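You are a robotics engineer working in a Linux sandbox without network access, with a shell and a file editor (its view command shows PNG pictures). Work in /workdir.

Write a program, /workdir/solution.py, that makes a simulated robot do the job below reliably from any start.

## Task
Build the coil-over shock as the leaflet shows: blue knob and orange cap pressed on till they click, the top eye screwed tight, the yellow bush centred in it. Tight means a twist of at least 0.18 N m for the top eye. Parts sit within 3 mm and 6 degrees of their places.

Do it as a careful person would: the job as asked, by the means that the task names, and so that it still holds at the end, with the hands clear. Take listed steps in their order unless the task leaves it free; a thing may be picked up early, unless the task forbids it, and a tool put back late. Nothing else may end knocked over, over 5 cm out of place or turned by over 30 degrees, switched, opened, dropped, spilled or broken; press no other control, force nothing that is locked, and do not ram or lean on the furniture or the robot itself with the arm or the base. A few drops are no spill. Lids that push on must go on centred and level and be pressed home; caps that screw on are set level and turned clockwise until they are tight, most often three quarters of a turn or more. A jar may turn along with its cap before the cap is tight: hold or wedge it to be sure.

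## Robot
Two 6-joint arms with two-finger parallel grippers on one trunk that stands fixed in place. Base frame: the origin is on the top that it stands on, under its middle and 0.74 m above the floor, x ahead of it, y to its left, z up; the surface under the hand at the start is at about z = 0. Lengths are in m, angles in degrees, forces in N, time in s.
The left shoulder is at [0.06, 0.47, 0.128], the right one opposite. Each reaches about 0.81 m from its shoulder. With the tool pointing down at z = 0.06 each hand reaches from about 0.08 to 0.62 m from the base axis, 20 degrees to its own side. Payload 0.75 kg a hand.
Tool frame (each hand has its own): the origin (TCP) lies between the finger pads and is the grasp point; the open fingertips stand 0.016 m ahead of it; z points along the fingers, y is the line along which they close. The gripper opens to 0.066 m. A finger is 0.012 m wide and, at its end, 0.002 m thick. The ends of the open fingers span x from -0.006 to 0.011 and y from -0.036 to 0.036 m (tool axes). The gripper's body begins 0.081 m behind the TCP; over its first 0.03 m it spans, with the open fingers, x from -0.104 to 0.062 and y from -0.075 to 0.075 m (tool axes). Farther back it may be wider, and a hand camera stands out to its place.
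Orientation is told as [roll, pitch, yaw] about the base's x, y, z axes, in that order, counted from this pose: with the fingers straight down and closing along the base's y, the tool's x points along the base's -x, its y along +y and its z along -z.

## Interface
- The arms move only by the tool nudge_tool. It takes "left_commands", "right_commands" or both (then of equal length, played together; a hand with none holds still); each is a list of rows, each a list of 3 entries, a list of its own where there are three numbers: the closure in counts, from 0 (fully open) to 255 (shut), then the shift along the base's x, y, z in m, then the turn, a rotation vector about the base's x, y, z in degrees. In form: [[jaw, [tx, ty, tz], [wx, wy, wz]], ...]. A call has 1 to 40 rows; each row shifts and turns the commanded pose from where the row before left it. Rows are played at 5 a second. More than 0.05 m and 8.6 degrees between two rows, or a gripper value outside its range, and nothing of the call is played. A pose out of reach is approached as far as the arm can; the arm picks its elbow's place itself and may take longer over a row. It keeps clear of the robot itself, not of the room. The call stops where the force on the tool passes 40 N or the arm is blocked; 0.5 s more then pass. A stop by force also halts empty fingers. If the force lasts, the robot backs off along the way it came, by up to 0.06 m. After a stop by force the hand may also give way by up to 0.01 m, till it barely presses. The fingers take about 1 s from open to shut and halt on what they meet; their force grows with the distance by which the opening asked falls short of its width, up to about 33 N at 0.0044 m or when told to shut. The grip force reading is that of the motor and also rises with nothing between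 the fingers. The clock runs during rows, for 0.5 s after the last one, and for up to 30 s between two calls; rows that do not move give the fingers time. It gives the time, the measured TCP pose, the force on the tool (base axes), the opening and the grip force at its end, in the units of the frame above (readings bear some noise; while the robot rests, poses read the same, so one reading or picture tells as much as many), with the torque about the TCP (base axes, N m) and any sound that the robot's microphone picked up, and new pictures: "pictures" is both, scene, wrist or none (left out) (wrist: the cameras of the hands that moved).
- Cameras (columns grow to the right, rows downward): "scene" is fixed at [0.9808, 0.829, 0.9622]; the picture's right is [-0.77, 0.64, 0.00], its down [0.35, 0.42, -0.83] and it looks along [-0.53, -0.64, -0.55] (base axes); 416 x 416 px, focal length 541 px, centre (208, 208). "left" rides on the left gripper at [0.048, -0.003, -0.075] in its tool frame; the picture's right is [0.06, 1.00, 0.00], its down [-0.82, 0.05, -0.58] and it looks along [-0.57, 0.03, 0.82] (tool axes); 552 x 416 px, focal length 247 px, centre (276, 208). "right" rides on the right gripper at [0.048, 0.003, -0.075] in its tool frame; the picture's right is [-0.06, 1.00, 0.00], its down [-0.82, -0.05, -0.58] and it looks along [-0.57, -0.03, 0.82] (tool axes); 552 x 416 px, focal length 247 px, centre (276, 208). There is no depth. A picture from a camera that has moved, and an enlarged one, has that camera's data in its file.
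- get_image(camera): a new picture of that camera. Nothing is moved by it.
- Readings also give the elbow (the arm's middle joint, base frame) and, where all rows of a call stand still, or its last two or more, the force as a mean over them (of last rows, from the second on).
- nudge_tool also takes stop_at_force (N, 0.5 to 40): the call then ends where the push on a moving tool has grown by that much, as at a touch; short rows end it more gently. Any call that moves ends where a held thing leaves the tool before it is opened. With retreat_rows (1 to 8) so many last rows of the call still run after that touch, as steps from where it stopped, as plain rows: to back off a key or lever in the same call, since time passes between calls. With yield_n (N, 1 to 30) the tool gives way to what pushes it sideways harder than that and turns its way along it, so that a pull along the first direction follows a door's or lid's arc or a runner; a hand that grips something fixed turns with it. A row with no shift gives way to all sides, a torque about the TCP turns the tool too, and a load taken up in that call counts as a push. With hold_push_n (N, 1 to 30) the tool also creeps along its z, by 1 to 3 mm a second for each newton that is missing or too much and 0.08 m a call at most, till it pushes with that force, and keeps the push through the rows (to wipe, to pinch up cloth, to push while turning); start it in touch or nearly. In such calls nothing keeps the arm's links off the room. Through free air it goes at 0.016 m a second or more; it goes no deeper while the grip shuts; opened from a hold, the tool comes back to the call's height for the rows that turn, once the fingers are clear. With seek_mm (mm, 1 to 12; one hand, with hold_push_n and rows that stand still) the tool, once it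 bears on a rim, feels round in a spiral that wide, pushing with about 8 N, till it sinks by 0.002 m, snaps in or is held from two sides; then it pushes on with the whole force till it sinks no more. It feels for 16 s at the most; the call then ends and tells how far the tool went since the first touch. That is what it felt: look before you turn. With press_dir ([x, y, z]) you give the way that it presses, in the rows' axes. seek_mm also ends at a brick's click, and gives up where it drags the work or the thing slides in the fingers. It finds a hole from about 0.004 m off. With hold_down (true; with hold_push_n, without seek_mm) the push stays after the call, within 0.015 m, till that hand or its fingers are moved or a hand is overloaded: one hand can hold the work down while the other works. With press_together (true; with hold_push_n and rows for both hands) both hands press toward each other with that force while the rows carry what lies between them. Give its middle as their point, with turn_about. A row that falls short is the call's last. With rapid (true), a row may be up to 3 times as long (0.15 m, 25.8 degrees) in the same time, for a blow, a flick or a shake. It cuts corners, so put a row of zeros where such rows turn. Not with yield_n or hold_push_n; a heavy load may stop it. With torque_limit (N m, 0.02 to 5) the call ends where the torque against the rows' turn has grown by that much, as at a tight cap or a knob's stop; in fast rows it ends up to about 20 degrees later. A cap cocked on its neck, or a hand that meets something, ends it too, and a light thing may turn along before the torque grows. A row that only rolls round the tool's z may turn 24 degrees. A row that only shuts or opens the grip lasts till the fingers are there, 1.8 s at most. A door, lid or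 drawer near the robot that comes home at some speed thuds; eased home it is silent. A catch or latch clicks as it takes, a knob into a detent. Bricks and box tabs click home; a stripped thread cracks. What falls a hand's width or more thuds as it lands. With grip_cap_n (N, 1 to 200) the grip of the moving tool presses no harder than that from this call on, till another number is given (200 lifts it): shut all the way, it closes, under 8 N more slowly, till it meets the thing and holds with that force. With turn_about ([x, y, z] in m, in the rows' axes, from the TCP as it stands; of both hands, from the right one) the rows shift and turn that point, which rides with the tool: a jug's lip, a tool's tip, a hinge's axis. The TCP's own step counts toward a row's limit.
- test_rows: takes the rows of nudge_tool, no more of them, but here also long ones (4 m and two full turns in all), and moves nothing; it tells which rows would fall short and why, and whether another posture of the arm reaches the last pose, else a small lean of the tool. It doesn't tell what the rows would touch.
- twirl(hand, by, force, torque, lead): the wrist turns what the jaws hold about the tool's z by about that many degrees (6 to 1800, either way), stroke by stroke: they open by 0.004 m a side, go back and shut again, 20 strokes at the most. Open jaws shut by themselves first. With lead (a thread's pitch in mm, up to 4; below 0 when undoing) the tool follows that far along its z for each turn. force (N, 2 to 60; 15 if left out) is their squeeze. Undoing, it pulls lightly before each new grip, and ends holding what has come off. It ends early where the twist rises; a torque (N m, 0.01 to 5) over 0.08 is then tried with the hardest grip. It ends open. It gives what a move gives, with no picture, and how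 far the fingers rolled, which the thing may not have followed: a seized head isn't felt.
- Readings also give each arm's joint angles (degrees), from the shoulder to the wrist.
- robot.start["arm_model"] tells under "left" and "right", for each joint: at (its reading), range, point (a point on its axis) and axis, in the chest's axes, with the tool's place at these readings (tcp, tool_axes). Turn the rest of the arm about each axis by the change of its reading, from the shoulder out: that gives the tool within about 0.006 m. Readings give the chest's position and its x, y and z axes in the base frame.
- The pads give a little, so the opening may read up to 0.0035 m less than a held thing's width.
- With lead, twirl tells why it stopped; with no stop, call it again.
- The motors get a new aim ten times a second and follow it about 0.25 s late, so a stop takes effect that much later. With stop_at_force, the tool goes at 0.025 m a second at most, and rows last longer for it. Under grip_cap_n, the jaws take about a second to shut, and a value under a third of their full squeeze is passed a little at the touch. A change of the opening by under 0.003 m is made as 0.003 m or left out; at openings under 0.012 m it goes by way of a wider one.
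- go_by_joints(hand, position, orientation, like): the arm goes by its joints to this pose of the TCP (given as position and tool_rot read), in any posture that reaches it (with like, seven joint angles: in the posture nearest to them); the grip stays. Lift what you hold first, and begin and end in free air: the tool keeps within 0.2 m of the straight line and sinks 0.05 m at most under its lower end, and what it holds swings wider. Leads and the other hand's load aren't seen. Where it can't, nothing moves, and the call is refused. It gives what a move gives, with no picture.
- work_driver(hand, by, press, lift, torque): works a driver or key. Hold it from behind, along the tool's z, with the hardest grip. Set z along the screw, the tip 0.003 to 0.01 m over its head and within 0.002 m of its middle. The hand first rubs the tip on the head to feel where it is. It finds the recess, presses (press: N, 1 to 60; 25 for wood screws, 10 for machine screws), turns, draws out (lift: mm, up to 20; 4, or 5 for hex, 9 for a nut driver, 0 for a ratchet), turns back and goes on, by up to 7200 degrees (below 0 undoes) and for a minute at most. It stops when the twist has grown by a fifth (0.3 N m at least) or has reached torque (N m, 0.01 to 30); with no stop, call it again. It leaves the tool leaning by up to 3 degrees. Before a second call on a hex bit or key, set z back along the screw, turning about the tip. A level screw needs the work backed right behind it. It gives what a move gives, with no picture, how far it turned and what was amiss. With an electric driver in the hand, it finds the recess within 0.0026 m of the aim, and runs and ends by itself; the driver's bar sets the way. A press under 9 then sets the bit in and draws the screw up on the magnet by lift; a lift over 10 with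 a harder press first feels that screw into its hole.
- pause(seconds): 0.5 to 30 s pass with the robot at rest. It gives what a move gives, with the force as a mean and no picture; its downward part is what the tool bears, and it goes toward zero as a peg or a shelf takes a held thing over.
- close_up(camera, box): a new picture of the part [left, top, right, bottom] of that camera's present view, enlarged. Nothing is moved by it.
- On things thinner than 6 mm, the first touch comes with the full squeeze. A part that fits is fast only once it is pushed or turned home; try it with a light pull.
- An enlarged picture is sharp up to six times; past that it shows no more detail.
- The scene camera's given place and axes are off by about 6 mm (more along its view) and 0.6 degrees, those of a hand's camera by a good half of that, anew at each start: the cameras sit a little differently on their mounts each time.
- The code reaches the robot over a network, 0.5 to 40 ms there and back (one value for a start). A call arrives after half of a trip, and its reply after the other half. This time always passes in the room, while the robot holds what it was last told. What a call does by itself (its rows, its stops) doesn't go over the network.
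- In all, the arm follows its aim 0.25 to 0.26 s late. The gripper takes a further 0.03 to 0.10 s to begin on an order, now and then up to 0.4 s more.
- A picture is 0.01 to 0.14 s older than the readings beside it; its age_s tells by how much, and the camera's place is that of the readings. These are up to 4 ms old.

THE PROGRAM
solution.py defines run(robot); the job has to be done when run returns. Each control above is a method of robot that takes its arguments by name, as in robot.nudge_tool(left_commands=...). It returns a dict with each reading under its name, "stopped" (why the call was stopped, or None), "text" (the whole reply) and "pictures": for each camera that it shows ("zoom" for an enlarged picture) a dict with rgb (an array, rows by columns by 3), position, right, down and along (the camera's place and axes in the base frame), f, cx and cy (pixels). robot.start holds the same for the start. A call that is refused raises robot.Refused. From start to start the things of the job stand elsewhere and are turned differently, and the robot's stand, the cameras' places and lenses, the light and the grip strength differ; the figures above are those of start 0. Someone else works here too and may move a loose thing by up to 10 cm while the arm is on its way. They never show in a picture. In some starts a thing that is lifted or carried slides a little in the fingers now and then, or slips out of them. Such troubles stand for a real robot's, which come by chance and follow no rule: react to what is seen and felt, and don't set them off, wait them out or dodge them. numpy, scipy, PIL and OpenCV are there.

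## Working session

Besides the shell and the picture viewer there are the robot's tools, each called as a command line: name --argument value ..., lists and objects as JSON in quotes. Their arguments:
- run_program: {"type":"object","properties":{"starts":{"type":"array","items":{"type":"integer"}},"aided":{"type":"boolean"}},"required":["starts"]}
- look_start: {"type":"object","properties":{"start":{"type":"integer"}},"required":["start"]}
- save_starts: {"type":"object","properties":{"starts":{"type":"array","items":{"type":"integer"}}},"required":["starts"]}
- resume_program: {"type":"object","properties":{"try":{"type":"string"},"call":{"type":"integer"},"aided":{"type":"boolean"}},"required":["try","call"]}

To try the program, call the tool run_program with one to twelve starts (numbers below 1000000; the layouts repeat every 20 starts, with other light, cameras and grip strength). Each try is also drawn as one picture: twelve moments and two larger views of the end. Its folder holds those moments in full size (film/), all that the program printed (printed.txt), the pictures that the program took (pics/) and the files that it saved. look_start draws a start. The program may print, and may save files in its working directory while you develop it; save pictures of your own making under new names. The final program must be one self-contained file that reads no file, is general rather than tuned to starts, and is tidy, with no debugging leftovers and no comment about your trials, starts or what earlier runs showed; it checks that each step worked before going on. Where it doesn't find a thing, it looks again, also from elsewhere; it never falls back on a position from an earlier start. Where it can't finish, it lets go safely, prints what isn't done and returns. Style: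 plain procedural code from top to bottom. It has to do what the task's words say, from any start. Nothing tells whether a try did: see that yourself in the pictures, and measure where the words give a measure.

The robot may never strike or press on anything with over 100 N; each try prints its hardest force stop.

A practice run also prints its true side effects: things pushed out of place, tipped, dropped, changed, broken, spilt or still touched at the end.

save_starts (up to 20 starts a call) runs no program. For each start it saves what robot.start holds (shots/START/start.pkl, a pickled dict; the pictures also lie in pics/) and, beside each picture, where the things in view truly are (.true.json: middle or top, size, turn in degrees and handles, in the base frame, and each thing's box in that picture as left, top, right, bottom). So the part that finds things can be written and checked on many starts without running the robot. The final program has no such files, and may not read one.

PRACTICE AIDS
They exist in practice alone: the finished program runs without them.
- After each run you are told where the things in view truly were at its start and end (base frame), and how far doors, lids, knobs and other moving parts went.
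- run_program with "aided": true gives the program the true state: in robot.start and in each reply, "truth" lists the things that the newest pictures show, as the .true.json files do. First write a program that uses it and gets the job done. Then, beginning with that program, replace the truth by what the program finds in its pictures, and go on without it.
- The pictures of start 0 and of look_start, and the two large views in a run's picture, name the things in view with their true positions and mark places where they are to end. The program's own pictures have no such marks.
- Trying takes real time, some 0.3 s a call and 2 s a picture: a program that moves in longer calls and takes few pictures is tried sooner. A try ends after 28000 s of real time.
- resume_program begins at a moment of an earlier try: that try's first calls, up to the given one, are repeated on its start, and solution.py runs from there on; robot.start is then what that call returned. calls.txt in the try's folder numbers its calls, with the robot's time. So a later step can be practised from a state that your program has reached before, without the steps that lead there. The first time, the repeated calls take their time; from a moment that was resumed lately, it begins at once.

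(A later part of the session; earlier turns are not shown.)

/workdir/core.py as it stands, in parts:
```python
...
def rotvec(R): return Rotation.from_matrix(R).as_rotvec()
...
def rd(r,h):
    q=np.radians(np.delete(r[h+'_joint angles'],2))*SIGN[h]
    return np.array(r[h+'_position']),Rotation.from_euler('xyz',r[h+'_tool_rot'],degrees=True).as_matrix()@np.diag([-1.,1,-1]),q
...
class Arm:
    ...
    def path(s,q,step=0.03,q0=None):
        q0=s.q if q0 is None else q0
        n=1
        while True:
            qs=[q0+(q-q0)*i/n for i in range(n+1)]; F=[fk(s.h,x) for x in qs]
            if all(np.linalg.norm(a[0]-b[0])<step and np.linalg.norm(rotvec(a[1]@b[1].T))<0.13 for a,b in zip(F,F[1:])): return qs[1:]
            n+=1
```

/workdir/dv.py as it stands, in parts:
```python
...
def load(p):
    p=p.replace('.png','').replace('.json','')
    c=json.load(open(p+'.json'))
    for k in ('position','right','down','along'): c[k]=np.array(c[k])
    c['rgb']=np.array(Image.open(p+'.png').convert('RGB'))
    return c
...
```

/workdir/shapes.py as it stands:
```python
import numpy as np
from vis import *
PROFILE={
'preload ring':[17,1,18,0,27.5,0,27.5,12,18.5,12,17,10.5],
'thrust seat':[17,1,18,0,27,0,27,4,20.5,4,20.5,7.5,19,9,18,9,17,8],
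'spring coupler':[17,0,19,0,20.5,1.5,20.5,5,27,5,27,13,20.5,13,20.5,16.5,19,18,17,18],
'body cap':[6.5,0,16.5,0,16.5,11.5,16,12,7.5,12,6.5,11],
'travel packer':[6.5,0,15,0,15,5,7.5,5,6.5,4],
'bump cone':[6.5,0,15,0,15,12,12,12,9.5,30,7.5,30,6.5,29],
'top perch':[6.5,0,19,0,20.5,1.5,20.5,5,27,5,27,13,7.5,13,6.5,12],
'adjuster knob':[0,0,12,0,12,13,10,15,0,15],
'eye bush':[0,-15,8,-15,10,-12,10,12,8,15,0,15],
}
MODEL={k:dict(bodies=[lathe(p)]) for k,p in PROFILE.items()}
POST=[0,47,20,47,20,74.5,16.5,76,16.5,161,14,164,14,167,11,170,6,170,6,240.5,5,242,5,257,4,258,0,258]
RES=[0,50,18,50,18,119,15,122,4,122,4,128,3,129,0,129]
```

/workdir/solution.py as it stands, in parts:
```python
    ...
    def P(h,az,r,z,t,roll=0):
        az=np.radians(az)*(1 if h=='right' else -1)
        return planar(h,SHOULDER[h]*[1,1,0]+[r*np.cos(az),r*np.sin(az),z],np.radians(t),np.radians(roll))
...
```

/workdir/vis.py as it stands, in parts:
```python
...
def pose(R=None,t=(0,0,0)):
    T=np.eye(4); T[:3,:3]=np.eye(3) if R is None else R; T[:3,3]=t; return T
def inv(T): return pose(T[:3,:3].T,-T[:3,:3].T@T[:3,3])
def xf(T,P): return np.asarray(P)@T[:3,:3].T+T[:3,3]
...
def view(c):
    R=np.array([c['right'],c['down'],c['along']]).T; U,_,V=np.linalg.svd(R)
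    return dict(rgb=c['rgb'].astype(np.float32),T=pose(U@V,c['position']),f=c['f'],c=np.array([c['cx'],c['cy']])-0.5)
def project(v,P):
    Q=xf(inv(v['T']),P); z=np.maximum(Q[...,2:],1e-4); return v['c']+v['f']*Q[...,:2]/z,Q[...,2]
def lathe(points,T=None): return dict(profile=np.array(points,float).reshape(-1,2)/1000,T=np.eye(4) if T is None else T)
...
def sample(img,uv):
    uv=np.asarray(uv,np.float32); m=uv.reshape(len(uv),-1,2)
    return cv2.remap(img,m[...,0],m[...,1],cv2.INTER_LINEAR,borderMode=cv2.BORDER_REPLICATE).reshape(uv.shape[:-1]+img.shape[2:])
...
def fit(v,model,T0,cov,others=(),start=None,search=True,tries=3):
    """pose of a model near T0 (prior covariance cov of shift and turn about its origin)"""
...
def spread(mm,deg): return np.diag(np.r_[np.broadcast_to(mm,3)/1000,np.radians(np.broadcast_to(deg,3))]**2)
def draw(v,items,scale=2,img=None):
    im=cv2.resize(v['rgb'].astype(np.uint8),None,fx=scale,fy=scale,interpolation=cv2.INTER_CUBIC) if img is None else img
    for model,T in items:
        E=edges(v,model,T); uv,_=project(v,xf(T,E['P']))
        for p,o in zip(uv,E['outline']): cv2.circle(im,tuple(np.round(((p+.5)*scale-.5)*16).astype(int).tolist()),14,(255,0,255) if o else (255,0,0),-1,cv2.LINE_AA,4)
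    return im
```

View /workdir/tmp/a.png

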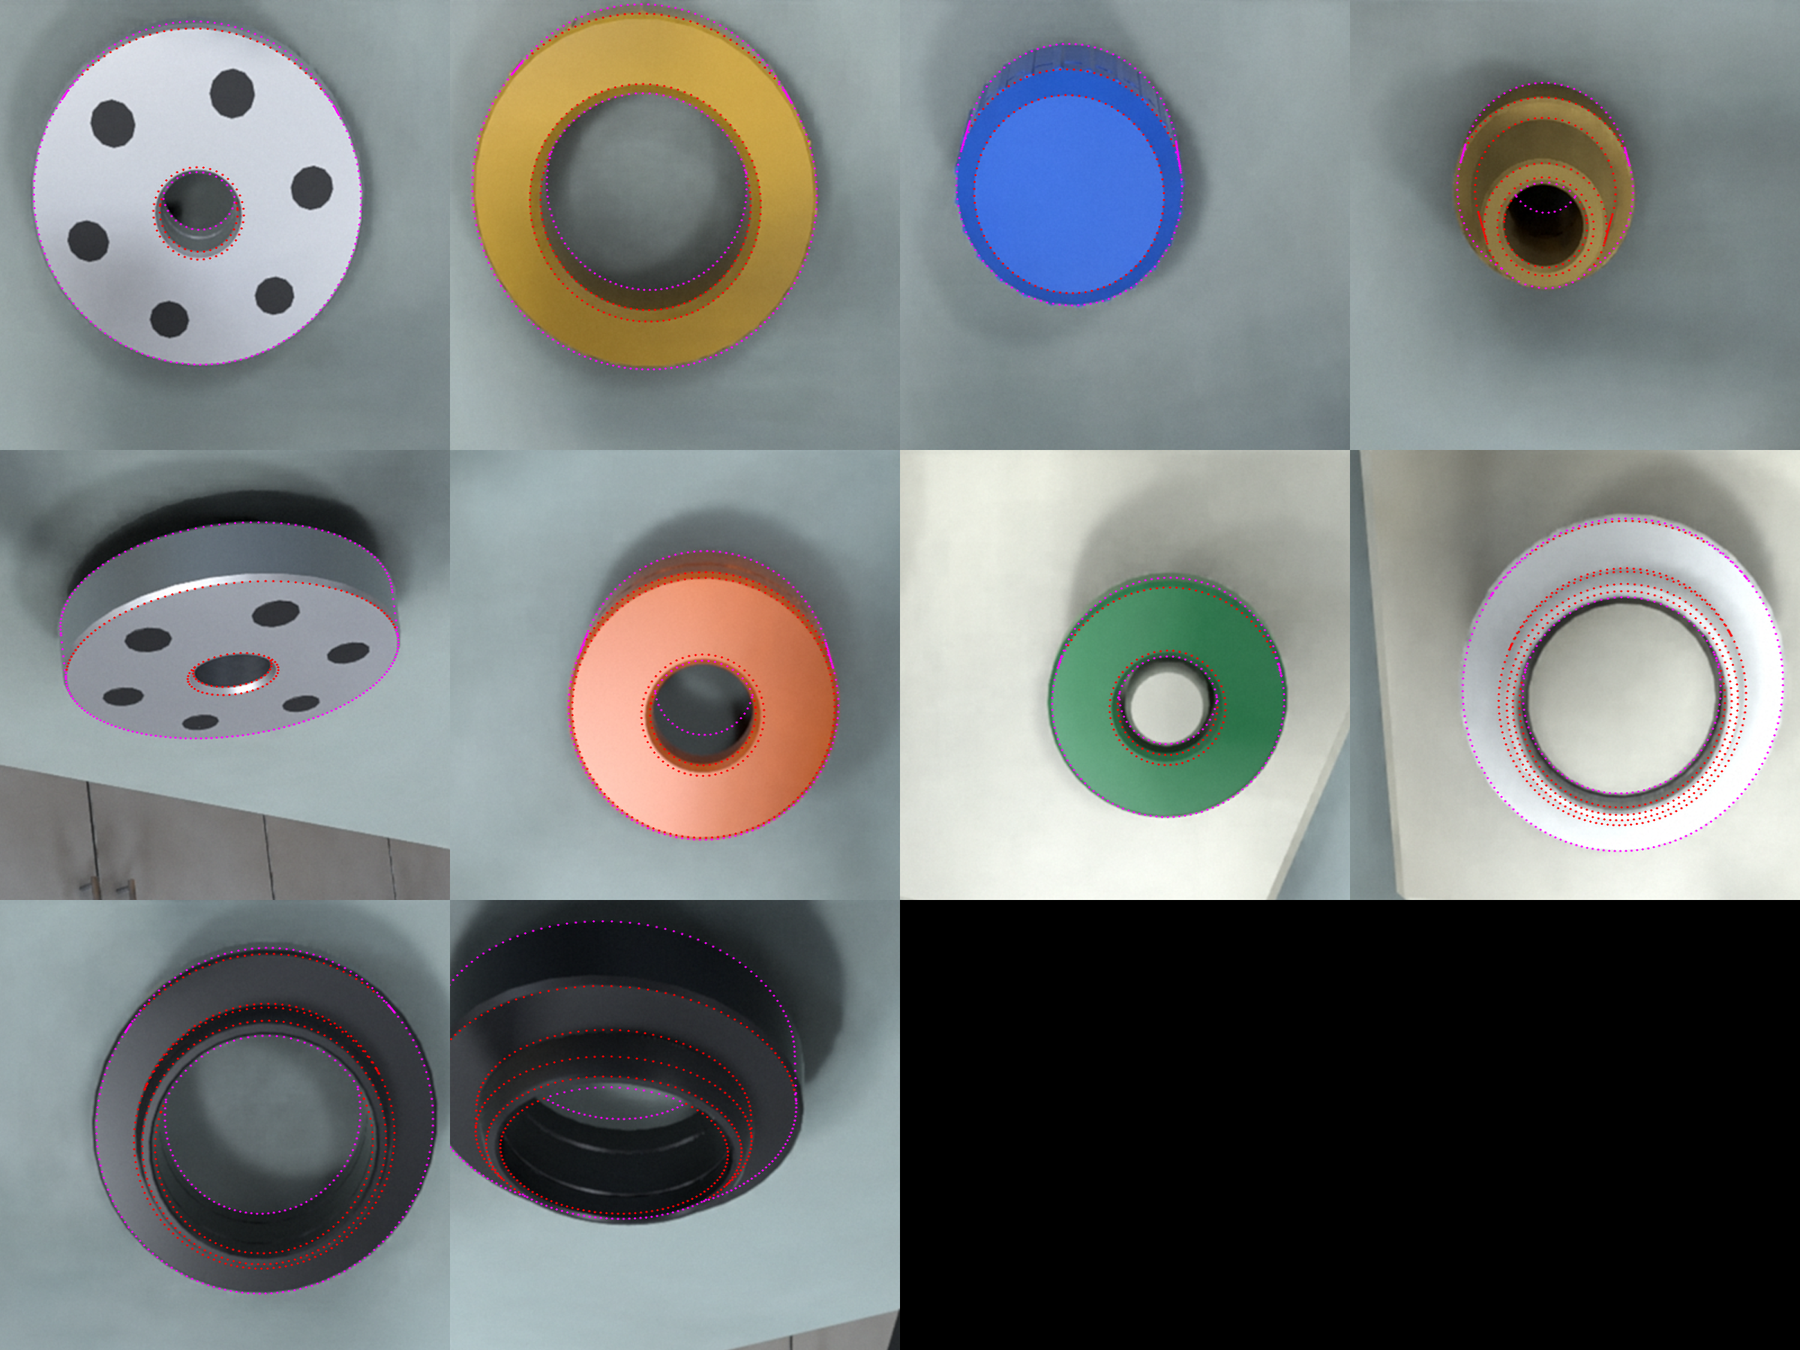

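```bash
cd /workdir; cat >> shapes.py <<'E'
def box_lines(x0,x1,y,z):
    c=np.array([[x0,-y,z],[x1,-y,z],[x1,y,z],[x0,y,z]])/1000; return list(zip(c,np.roll(c,-1,0)))
RES_AT=0.085
BOLT=[0,8,7,8,7,9,0,9]
MODEL['jig']=dict(bodies=[lathe(POST),lathe(RES,pose(None,[RES_AT,0,0]))]+[lathe(BOLT,pose(None,[x,y,0])) for x in(-0.037,0.133) for y in(-.045,.045)]+[dict(lines=box_lines(-46,142,54,8))],middle=np.array([0.03,0,0.12]))
def grid(xs,ys,zs): return np.stack(np.meshgrid(xs,ys,zs,indexing='ij'),-1).reshape(-1,3).astype(float)
def ramp(x,a,b): return np.clip((x-a)/(b-a),0,1)
def colours(v,white=None):
    if white is None:
        uv,z=project(v,grid(np.linspace(0,.33,23),np.linspace(-.36,.36,49),[0])); h,w=v['rgb'].shape[:2]
        c=sample(v['rgb'],uv[(z>0.02)&(uv>0).all(1)&(uv<[w-1,h-1]).all(1)]); c=c[(c[:,1]>c[:,0])&(c[:,2]<1.35*c[:,1])]; c=c[c[:,1]>np.percentile(c[:,1],30)]
        white=np.median(c,0)
    n=(cv2.GaussianBlur(v['rgb'],(0,0),0.8)+6)/(white+6); r,g,b=np.moveaxis(n,2,0); top=n.max(2)
    sat=(top-n.min(2))/np.maximum(top,0.25); hue=np.degrees(np.arctan2(np.sqrt(3)*(g-b),2*r-g-b))
    def band(mid,half,s0,s1): return (ramp(np.abs((hue-mid+180)%360-180),half+8,half)*ramp(sat,s0,s1)).astype(np.float32)
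    return dict(white=white,hue=hue,sat=sat,top=top,gold=band(35,12,.3,.5),blue=band(-135,20,.25,.45),dark=(ramp(top,.7,.5)*ramp(sat,.5,.35)).astype(np.float32),
      table=(ramp(top,.5,.65)*ramp(sat,.25,.15)).astype(np.float32))
def find_jig(v):
    C=colours(v); ring=np.array([[x,y,0] for x in np.linspace(-.055,.151,8) for y in(-.067,.067)]+[[x,y,0] for x in(-.06,.156) for y in np.linspace(-.05,.05,4)])
    cues=[('dark',grid(np.linspace(-.025,.12,6),[-.044,.044],[.008]),1),('dark',grid([-.037,.133],[-.02,0,.02],[.008]),.5),('table',ring,1),('gold',grid([RES_AT],[-.01,0,.01],np.linspace(.065,.11,4)),1),
      ('blue',grid([-.012,.012],[-.018,.018],[.02,.035]),1),('dark',grid([0],[0],np.linspace(.1,.15,4)),.5)]
    best=(-1,None)
    for side in (1,-1):
        G=grid(np.arange(.08,.28,.005),-side*np.arange(-.08,.16,.005),[0])
        for yaw in np.radians(side*90+np.arange(-24,25,4)):
            s=sum(w*sample(C[k],project(v,G[:,None]+P@rz(yaw).T)[0]).mean(1) for k,P,w in cues)
            if s.max()>best[0]: best=(s.max(),pose(rz(yaw),G[s.argmax()]))
    return best
E
cat > tmp/t2.py <<'E'
import sys; sys.path.insert(0,'/workdir')
import pickle,time
from shapes import *
from PIL import Image
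ims=[];J={}
for s in range(20):
    v=view(pickle.load(open(f'shots/{s}/start.pkl','rb'))['pictures']['scene']); t0=time.time()
    sc,T=find_jig(v); r=fit(v,MODEL['jig'],T,spread([5,5,.1],[.3,.3,3])); T=r['T']; J[s]=T
    p=T[:3,3]; side=np.sign(T[1,0]); dn=np.hypot(p[0]-.06,p[1]+side*.47); df=np.hypot(p[0]-.06,p[1]-side*.47)
    print(s,'%.2f %.2f'%(sc,r['score']),p[:2].round(3),np.degrees(np.arctan2(T[1,0],T[0,0])).round(1),'near %.3f far %.3f'%(dn,df),colours(v)['white'].round(),'%.1fs'%(time.time()-t0))
    u=project(v,p+[0,0,.1])[0].astype(int); im=draw(v,[(MODEL['jig'],T)],2); ims.append(im[2*u[1]-160:2*u[1]+160,2*u[0]-140:2*u[0]+180])
pickle.dump(J,open('tmp/jigs.pkl','wb'))
Image.fromarray(np.vstack([np.hstack(ims[i:i+5]) for i in range(0,len(ims),5)])).save('tmp/a.png')
E
python3 tmp/t2.py
```

```text
0 3.53 0.54 [ 0.137 -0.09 ] 96.5 near 0.388 far 0.565 [153. 166. 166.] 0.3s
1 3.81 0.67 [ 0.169 -0.002] -89.2 near 0.484 far 0.481 [144. 163. 177.] 0.3s
2 3.46 0.55 [0.126 0.046] -78.5 near 0.429 far 0.520 [144. 160. 165.] 0.2s
3 3.06 0.66 [0.169 0.085] -92.7 near 0.400 far 0.566 [150. 167. 173.] 0.3s
4 3.36 0.34 [ 0.148 -0.079] 107.1 near 0.401 far 0.556 [137. 152. 166.] 0.2s
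5 3.44 0.47 [ 0.158 -0.018] -76.1 near 0.498 far 0.462 [172. 194. 210.] 0.2s
6 3.36 0.76 [ 0.128 -0.095] 89.8 near 0.381 far 0.570 [152. 168. 176.] 0.3s
7 3.77 0.74 [0.154 0.026] -90.2 near 0.454 far 0.505 [139. 159. 171.] 0.3s
8 3.37 0.72 [0.16  0.037] -89.4 near 0.445 far 0.516 [162. 185. 199.] 0.2s
9 3.35 0.75 [ 0.17  -0.033] 89.8 near 0.450 far 0.515 [165. 177. 186.] 0.3s
10 3.50 0.57 [ 0.144 -0.079] 95.0 near 0.400 far 0.555 [173. 195. 203.] 0.2s
11 3.44 0.41 [ 0.139 -0.043] -75.1 near 0.519 far 0.434 [140. 151. 154.] 0.3s
12 3.31 0.41 [ 0.151 -0.023] -76.2 near 0.501 far 0.457 [159. 168. 175.] 0.3s
13 3.53 0.72 [0.113 0.044] -89.9 near 0.429 far 0.517 [162. 182. 192.] 0.3s
14 3.24 0.60 [ 0.143 -0.063] 86.2 near 0.416 far 0.539 [154. 169. 183.] 0.3s
15 3.80 0.63 [0.16  0.003] -88.5 near 0.477 far 0.484 [167. 183. 191.] 0.3s
16 3.61 0.55 [ 0.138 -0.069] 92.6 near 0.409 far 0.544 [138. 174. 199.] 0.2s
17 3.26 0.38 [ 0.135 -0.098] 80.1 near 0.380 far 0.573 [194. 216. 223.] 0.3s
18 3.80 0.72 [0.162 0.041] -89.8 near 0.441 far 0.521 [181. 195. 198.] 0.3s
19 3.24 0.44 [ 0.132 -0.026] -75.2 near 0.501 far 0.450 [134. 151. 164.] 0.3s
```

View /workdir/tmp/a.png

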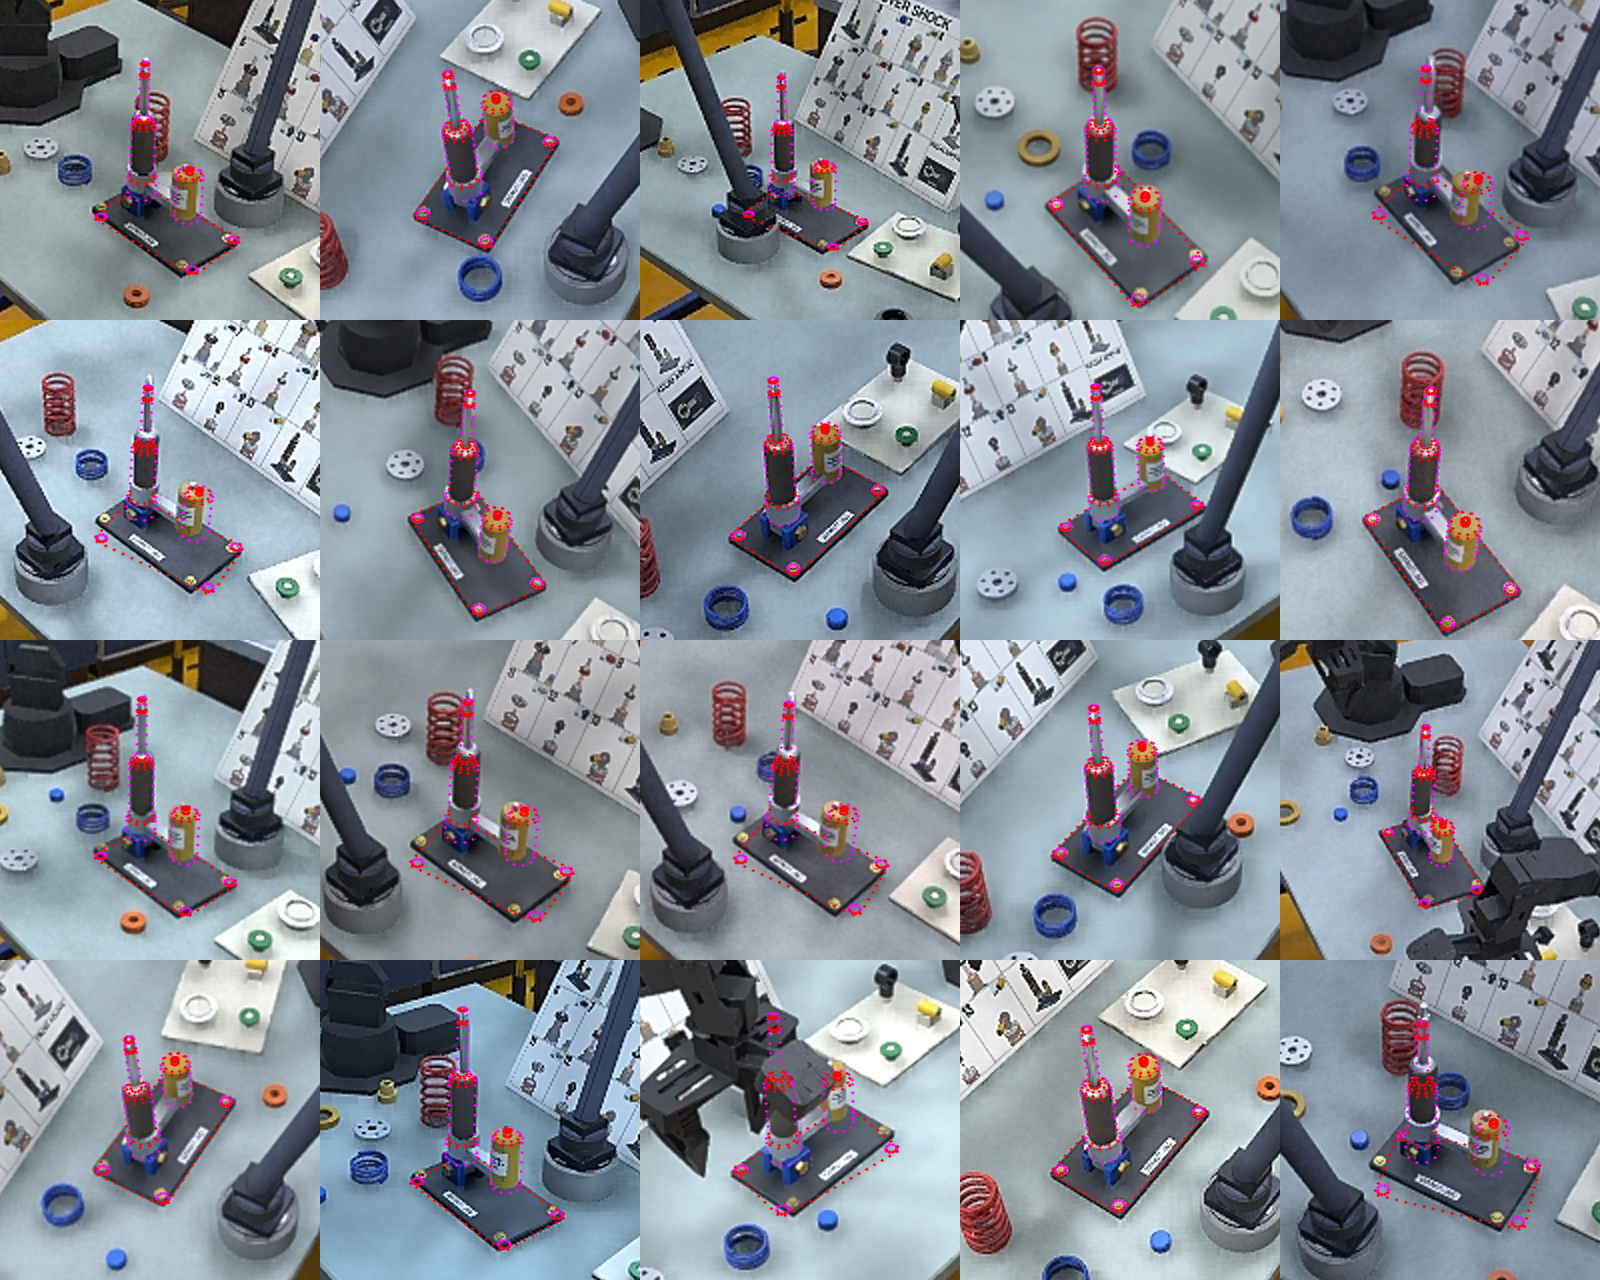

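```bash
cd /workdir; python3 - <<'E'
s=open('shapes.py').read()
s=s.replace("('dark',grid([0],[0],np.linspace(.1,.15,4)),.5)]","('dark',grid([0],[0],np.linspace(.1,.15,4)),.5),('gold',grid([-.037,.133],[-.045,.045],[.011]),1)]")
s=s.replace("np.arange(-24,25,4)","np.arange(-6,7,2)").replace("np.arange(.08,.28,.005),-side*np.arange(-.08,.16,.005)","np.arange(.08,.25,.003),-side*np.arange(-.08,.16,.003)")
s=s.replace("'preload ring':[17,1,18,0,27.5,0,27.5,12,18.5,12,17,10.5]","'preload ring':[17,1.5,18.5,0,27,0,27.7,.7,27.7,11.3,27,12,18.5,12,17,10.5]")
s=s.replace("[6.5,0,19,0,20.5,1.5,20.5,5,27,5,27,13,7.5,13,6.5,12]","[6.5,0,19,0,20.5,1.5,20.5,5,27.5,5,27.5,12.4,26.9,13,7.2,13,6.5,12.3]")
s=s.replace("[17,0,19,0,20.5,1.5,20.5,5,27,5,27,13,20.5,13,20.5,16.5,19,18,17,18]","[17.5,0,19,0,20.5,1.5,20.5,5,27.5,5,27.5,12.4,26.9,13,20.5,13,20.5,16.5,19,18,17.5,18]")
s=s.replace("[6.5,0,16.5,0,16.5,11.5,16,12,7.5,12,6.5,11]","[14.2,0,17,0,17,11.4,16.4,12,7.2,12,6.5,11.3,6.5,8,14.2,8]")
s=s.replace("[6.5,0,15,0,15,5,7.5,5,6.5,4]","[6.5,0,15.5,0,15.5,4.6,15.1,5,7.3,5,6.5,4.2]")
s=s.replace("[6.5,0,15,0,15,12,12,12,9.5,30,7.5,30,6.5,29]","[6.5,0,15.5,0,15.5,12,12.4,14,9.8,30,7.2,30,6.5,29.3]")
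s=s.replace("[17,1,18,0,27,0,27,4,20.5,4,20.5,7.5,19,9,18,9,17,8]","[17,0,27.5,0,27.5,4,20.5,4,20.5,7.5,19,9,17,9]")
open('shapes.py','w').write(s)
E
python3 tmp/t2.py | awk '{print $1,$3,$4,$5,$6,$7}' | tr '\n' ';'
cat > tmp/ba.py <<'E'
import sys; sys.path.insert(0,'/workdir')
import pickle,time,glob
from shapes import *
from core import *
from PIL import Image
def skew(p): return np.array([[0,-p[2],p[1]],[p[2],0,-p[0]],[-p[1],p[0],0]])
def about(cov,pivot,origin):
    A=np.eye(6); A[:3,3:]=-skew(origin-pivot); return A@cov@A.T
USE=['preload ring','thrust seat','spring coupler','body cap','travel packer','bump cone','top perch','adjuster knob']
def world(obj,T0):
    B=[]
    for k,T in obj.items():
        for b in MODEL[k]['bodies']:
            B.append(dict(profile=b['profile'],T=inv(T0)@T@b['T']) if 'profile' in b else dict(lines=[tuple(xf(inv(T0)@T,np.array(l))) for l in b['lines']]))
    return dict(bodies=B)
if __name__=='__main__':
  data={}
  for f in sorted(glob.glob('runs/009_*/out.pkl')):
    d=pickle.load(open(f,'rb')); s=f.split('/')[1]
    obj={t['name']:pose(None,t['centre'][:2]+[t['foot_top_z'][0]]) for t in d['truth'] if t['name'] in USE}
    T0=pose(None,[.16,0,0]); v=view(d['scene'][0]); r=fit(v,world(obj,T0),T0,about(spread(6,.6),v['T'][:3,3],T0[:3,3])); C=T0@inv(r['T'])
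    v['T']=C@v['T']; _,Tj=find_jig(v); z=view(d['scene'][1]); z['T']=C@z['T']; rj=fit(z,MODEL['jig'],Tj,spread([3,3,.1],[.1,.1,1])); obj['jig']=rj['T']; print(s,r['score'],rj['score'],rj['T'][:3,3])
    V=[]
    for c in d['scene'][1:]:
        z=view(c); z['T']=C@z['T']; z['cam']='scene'; V.append(z)
    for i,(h,c,rr,q) in enumerate(d['hand']):
        v=view(c); v['read']=v['T'].copy(); v['cam']=i; v['h']=h; v['r']=rr; v['qc']=q
        r=fit(v,world(obj,T0),T0,about(spread(6,2.5),v['T'][:3,3],T0[:3,3]),tries=4)
        if r is None: continue
        v['T']=T0@inv(r['T'])@v['T']; print('%.2f'%r['score'],end=' '); v['score']=r['score']
        V.append(v)
    print()
    for v in V: v.pop('grad',0); v.pop('soft',0); v['rgb']=v['rgb'].astype(np.uint8)
    data[s]=dict(obj=obj,V=V,truth={k:T.copy() for k,T in obj.items()})
  pickle.dump(data,open('tmp/ba0.pkl','wb'))
E
python3 tmp/ba.py
```

```text
0 0.57 [ 0.137 -0.093] 94.2;1 0.71 [ 0.17 -0.003] -90.0;2 0.62 [0.131 0.048] -83.1 near;3 0.67 [0.169 0.086] -92.4 near;4 0.69 [ 0.128 -0.096] 89.2;5 0.73 [ 0.182 -0.001] -89.9;6 0.76 [ 0.128 -0.096] 90.2;7 0.73 [0.154 0.026] -90.2 near;8 0.70 [0.16 0.036] -89.4 near;9 0.76 [ 0.171 -0.034] 90.4;10 0.61 [ 0.142 -0.085] 93.0;11 0.62 [ 0.153 -0.03 ];12 0.71 [ 0.174 -0.007] -90.7;13 0.72 [0.113 0.044] -90.0 near;14 0.60 [ 0.144 -0.063] 86.6;15 0.69 [ 0.164 -0. ];16 0.57 [ 0.138 -0.068] 91.7;17 0.58 [ 0.129 -0.089] 90.3;18 0.73 [0.162 0.041] -89.9 near;19 0.74 [ 0.158 -0.01 ];009_start0 0.7857584243106485 0.46954917925859097 [ 0.1352 -0.084   0.    ]
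0.40 0.57 0.68 0.50 0.62 0.40 0.44 0.33 0.45 0.56 0.57 0.56 0.43 0.53 0.37 0.42 0.43 0.74 0.73 0.51 0.58 0.37 0.34 0.50 0.53 0.38 0.52 0.42 0.50 0.52 
009_start12 0.7725958572511543 0.6400786098396231 [ 0.1718 -0.0081 -0.    ]
0.36 0.46 0.67 0.62 0.66 0.46 0.60 0.46 0.30 0.41 0.54 0.59 0.40 0.63 0.28 0.41 0.54 0.69 0.35 0.69 0.57 0.57 0.53 0.61 0.58 0.58 0.48 0.59 0.37 0.32 
009_start17 0.737094560450991 0.6451891612243879 [ 0.1267 -0.087  -0.    ]
0.47 0.57 0.70 0.67 0.67 0.49 0.52 0.56 0.64 0.47 0.64 0.62 0.66 0.62 0.52 0.53 0.49 0.64 0.63 0.59 0.49 0.47 0.50 0.50 0.52 0.48 0.49 0.47 0.45 0.37 
009_start3 0.7662117039860394 0.6844478374959402 [ 0.1725  0.0918 -0.    ]
0.34 0.41 0.73 0.52 0.38 0.34 0.32 0.24 0.30 0.32 0.32 0.25 0.32 0.41 0.34 0.39 0.66 0.57 0.51 0.68 0.39 0.39 0.38 0.42 0.48 0.40 0.41 0.44 0.40 0.42 
```

```bash
cd /workdir; cat > tmp/t3.py <<'E'
import sys; sys.path.insert(0,'/workdir'); sys.path.insert(0,'/workdir/tmp')
from ba import *
data=pickle.load(open(sys.argv[1],'rb')); ims=[]
for a in sys.argv[2:]:
    s,i=a.split(':'); d=data['009_start'+s]; v=d['V'][int(i)]
    im=draw(v,[(world(d['obj'],np.eye(4)),np.eye(4))],1.5); o=np.zeros((624,828,3),np.uint8); o[:im.shape[0],:im.shape[1]]=im; ims.append(o)
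Image.fromarray(np.vstack([np.hstack(ims[i:i+2]) for i in range(0,len(ims),2)])).save('tmp/a.png')
E
python3 tmp/t3.py tmp/ba0.pkl 0:0 3:7 3:9 12:22
```

```text
(no output)
```

View /workdir/tmp/a.png

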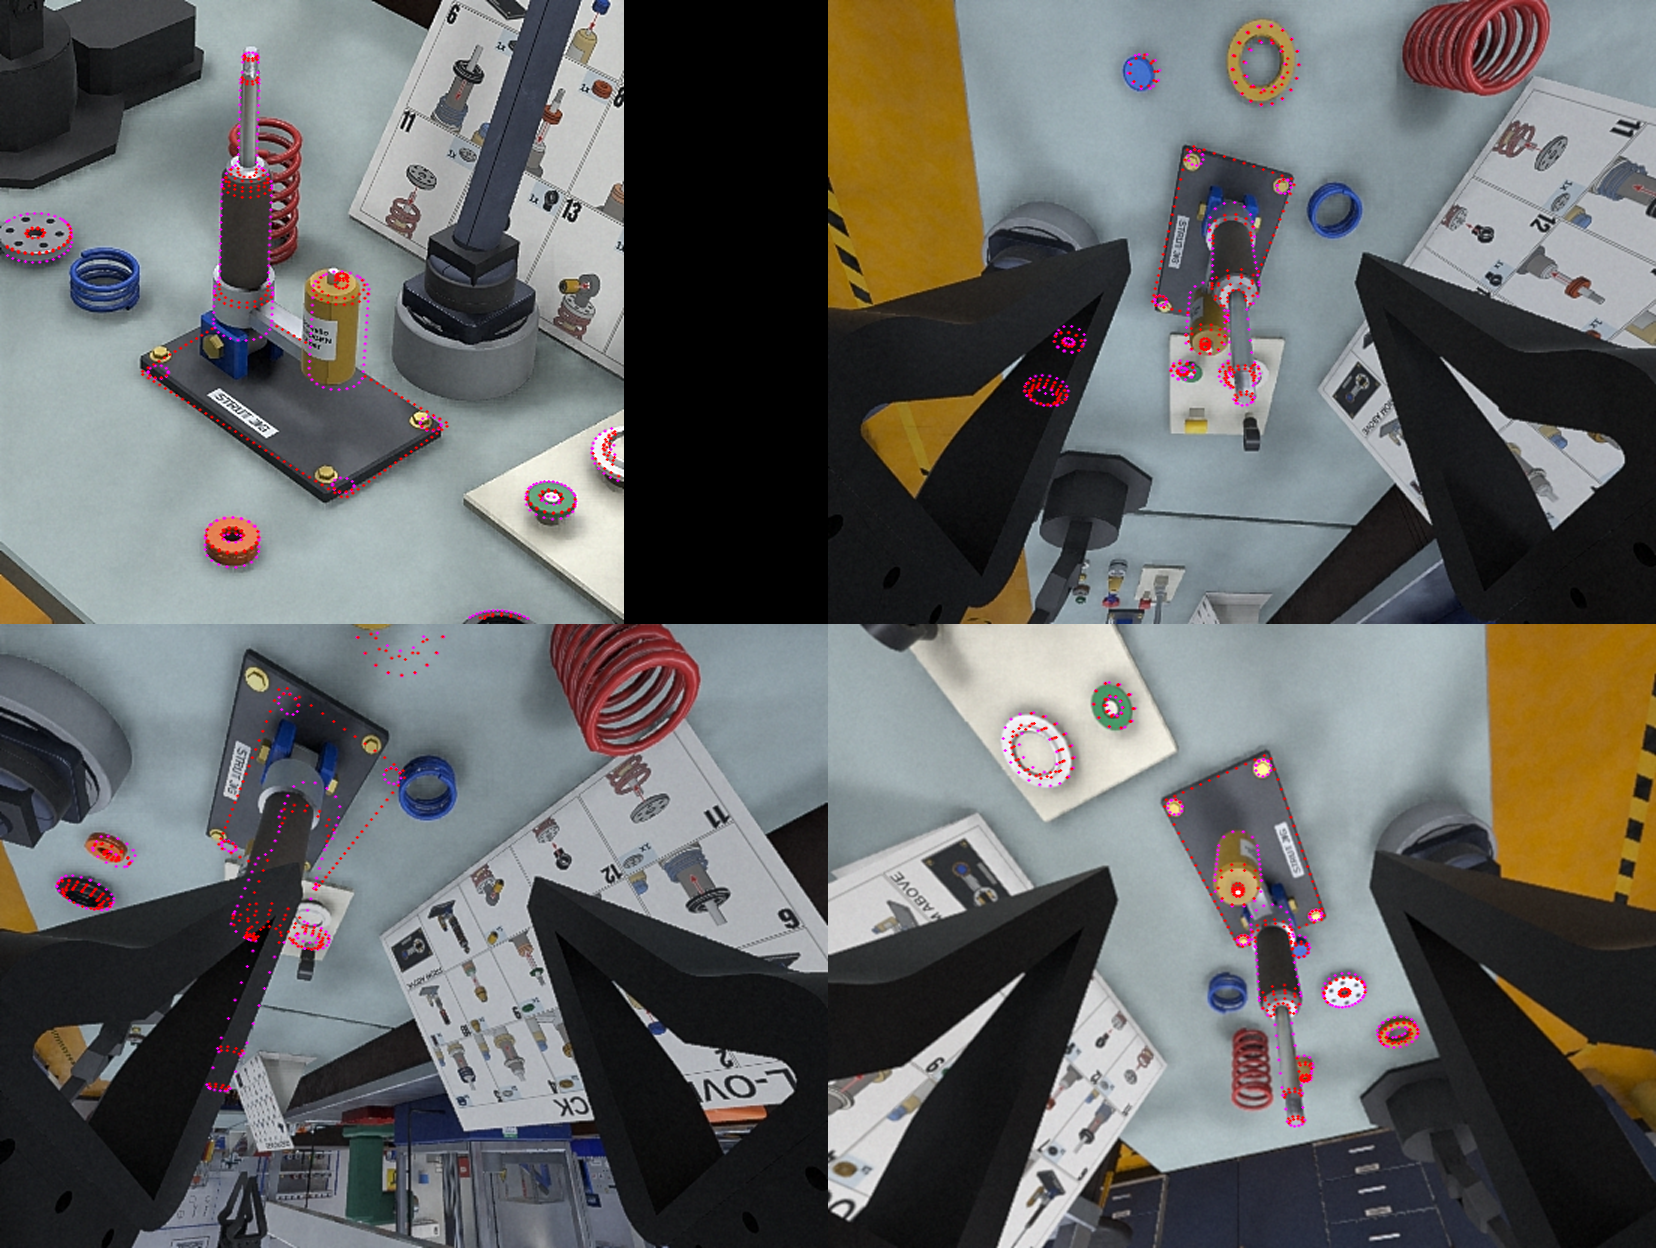

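```bash
cd /workdir; python3 - <<'E'
import pickle,cv2,numpy as np
from PIL import Image
d=pickle.load(open('runs/008_start10/out.pkl','rb'))
h,c,z,t,X=d['top perch']
im=(255*(c['rgb']/255.)**0.55).astype(np.uint8)[120:]
im=cv2.resize(im,None,fx=3,fy=3,interpolation=cv2.INTER_CUBIC)
for u in range(0,552,50): cv2.line(im,(u*3,0),(u*3,12),(255,0,0),1); cv2.putText(im,str(u),(u*3,25),0,.45,(255,0,0))
for v in range(150,416,50): cv2.line(im,(820,(v-120)*3),(836,(v-120)*3),(255,0,0),1); cv2.putText(im,str(v),(840,(v-120)*3),0,.45,(255,0,0))
Image.fromarray(im).save('tmp/a.png'); print(h,t)
E
```

```text
right time_s: 15.2
left_position: [0.3002, 0.4702, 0.3323]
left_tool_rot: [0.0, 0.4, -0.1]
left_ft_force: [-0.1, 0.8, 0.0]
left_ft_torque: [-0.04, 0.02, -0.01]
left_width: 0.066
left_gripper_force: 0.1
left_joint angles: [0.0, -19.0, 0.0, 89.3, -0.1, 110.1, -0.1]
left_elbow: [0.0188, 0.47, 0.4313]
right_position: [0.2832, -0.1786, 0.0878]
right_tool_rot: [0.2, -1.8, 52.3]
right_ft_force: [1.7, 1.9, 3.8]
right_ft_torque: [-0.17, 0.15, 0.02]
right_width: 0.066
right_gripper_force: 0.1
right_joint angles: [52.4, 6.2, 0.0, 110.0, 0.2, 62.1, 0.0]
right_elbow: [0.1161, -0.3973, 0.42]
right joints allow a turn about the tool's z of: [170.0, -170.0]
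chest position: [0.0001, -0.0, 0.128]
chest axes: [[1.0, 0.0, 0.0], [0.0, 1.0, 0.0], [0.0, 0.0, 1.0]]
```

View /workdir/tmp/a.png

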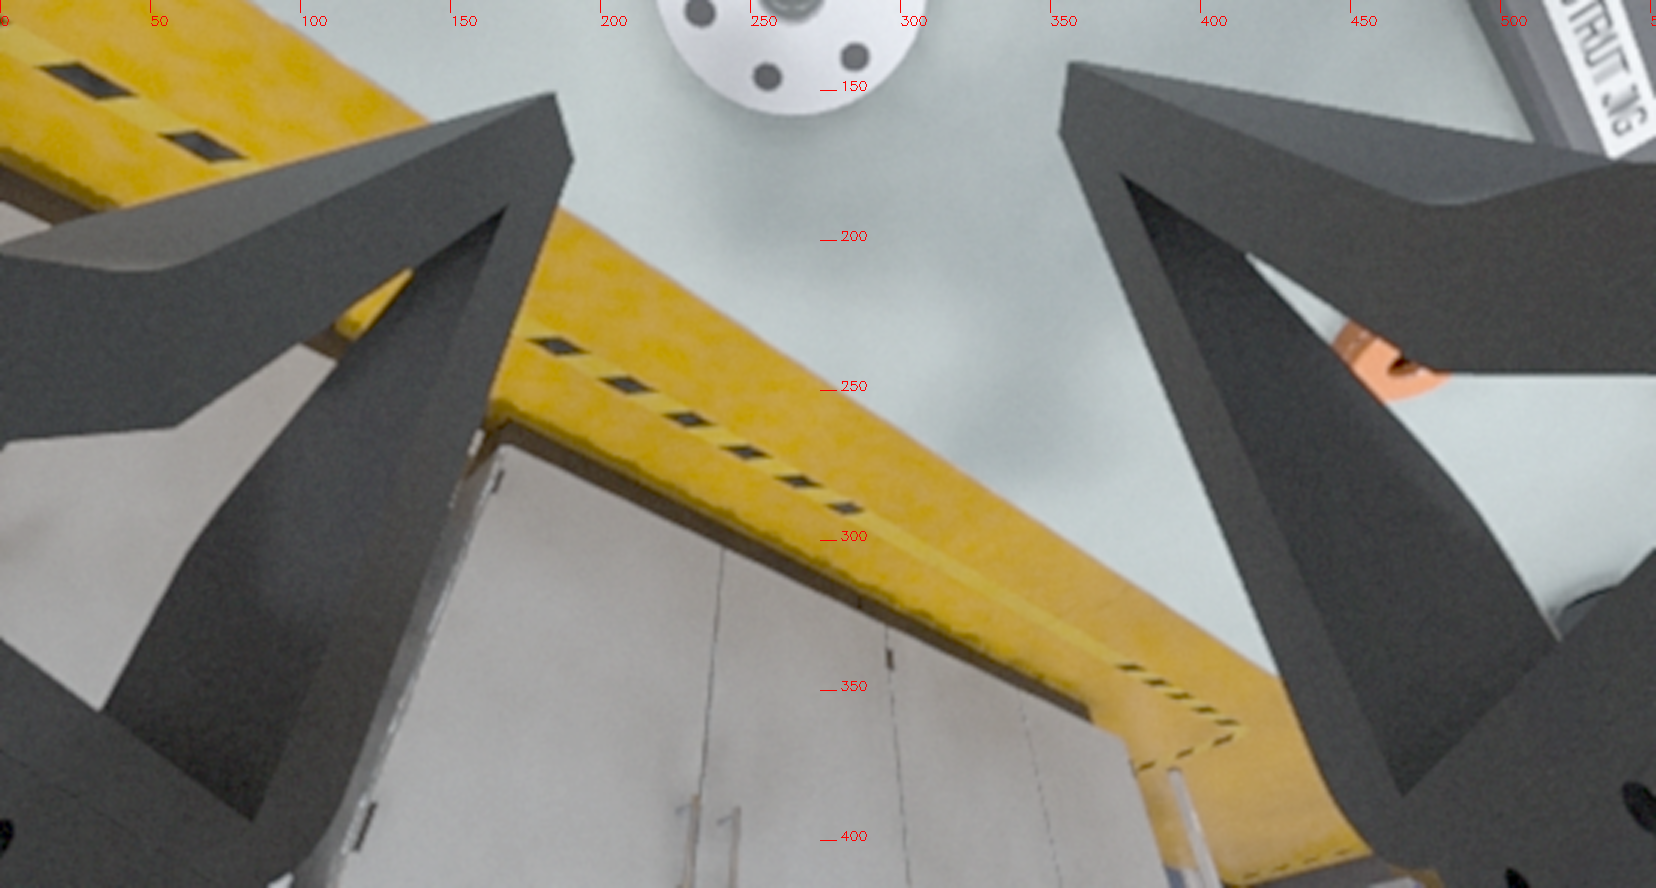

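```bash
cd /workdir; python3 - <<'E'
import pickle,numpy as np
from vis import *; from core import *
M={}
for h in ('left','right'):
    L=[]
    for s in range(20):
        d=pickle.load(open(f'shots/{s}/start.pkl','rb')); p,R,q=rd(d,h); L.append(inv(pose(R,p))@view(d['pictures'][h])['T'])
    M[h]=np.mean(L,0); print(h,M[h].round(5),np.std(L,0).max(), np.degrees(rotvec(M[h][:3,:3])))
pickle.dump(M,open('tmp/mount.pkl','wb'))
T=M['right']
pairs=dict(A=((184.7,151),(356.3,140.7)),B=((191,173.3),(353.3,165)),wapex=((169,188.3),(373.7,177.7)),wcorner=((84.7,393.3),(468,385)),up=((111.7,393),(441.7,383)),wlow=((58.3,262.3),(480,244.3)),bend=((56.7,208.7),(475,187.7)))
for k,(a,b) in pairs.items():
    da,db=[T[:3,:3]@np.array([(u-276)/247.2,(v-208)/247.2,1]) for u,v in (a,b)]
    t=np.linalg.lstsq(np.c_[-da,db],[0,0.066,0],rcond=None)[0]
    print(k,((T[:3,3]+da*t[0])*1000).round(1),((T[:3,3]+db*t[1])*1000).round(1))
print('outer', [ ((T[:3,3]+(lambda d:d*(x-T[0,3])/d[0])(T[:3,:3]@np.array([(u-276)/247.2,(v-208)/247.2,1])))*1000).round(1) for x in (0.015,0.02) for u,v in ((0,201),(530,172))])
E
```

```text
left [[ 0.06   -0.8165 -0.5743  0.0479]
 [ 0.9982  0.0492  0.0344 -0.0029]
 [ 0.0002 -0.5753  0.818  -0.0747]
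 [ 0.      0.      0.      1.    ]] 0.0012227792897579108 [-28.0883 -26.4674  83.6086]
right [[-0.0597 -0.8165 -0.5742  0.048 ]
 [ 0.9982 -0.0486 -0.0346  0.0027]
 [ 0.0003 -0.5753  0.818  -0.0747]
 [ 0.      0.      0.      1.    ]] 0.00117236452429339 [-26.8712 -28.5549  90.1929]
A [ 13.  -34.9  16.6] [13.2 31.1 16.6]
B [  3.4 -34.9  16.5] [ 3.2 31.1 16.4]
wapex [  9.  -34.6  -5. ] [ 9.  31.4 -5. ]
wcorner [ -1.8 -34.1 -57.8] [ -1.8  31.9 -57.9]
up [ -9.8 -34.3 -55.2] [ -9.6  31.7 -54.8]
wlow [ 20.1 -34.  -47.2] [ 20.1  32.  -47.2]
bend [ 27.  -34.1 -42. ] [ 27.   31.9 -42. ]
outer [array([ 15. , -75.4, -17.9]), array([ 15. ,  66.4, -17.1]), array([ 20. , -63.5, -26.5]), array([ 20. ,  56.7, -25.8])]
```

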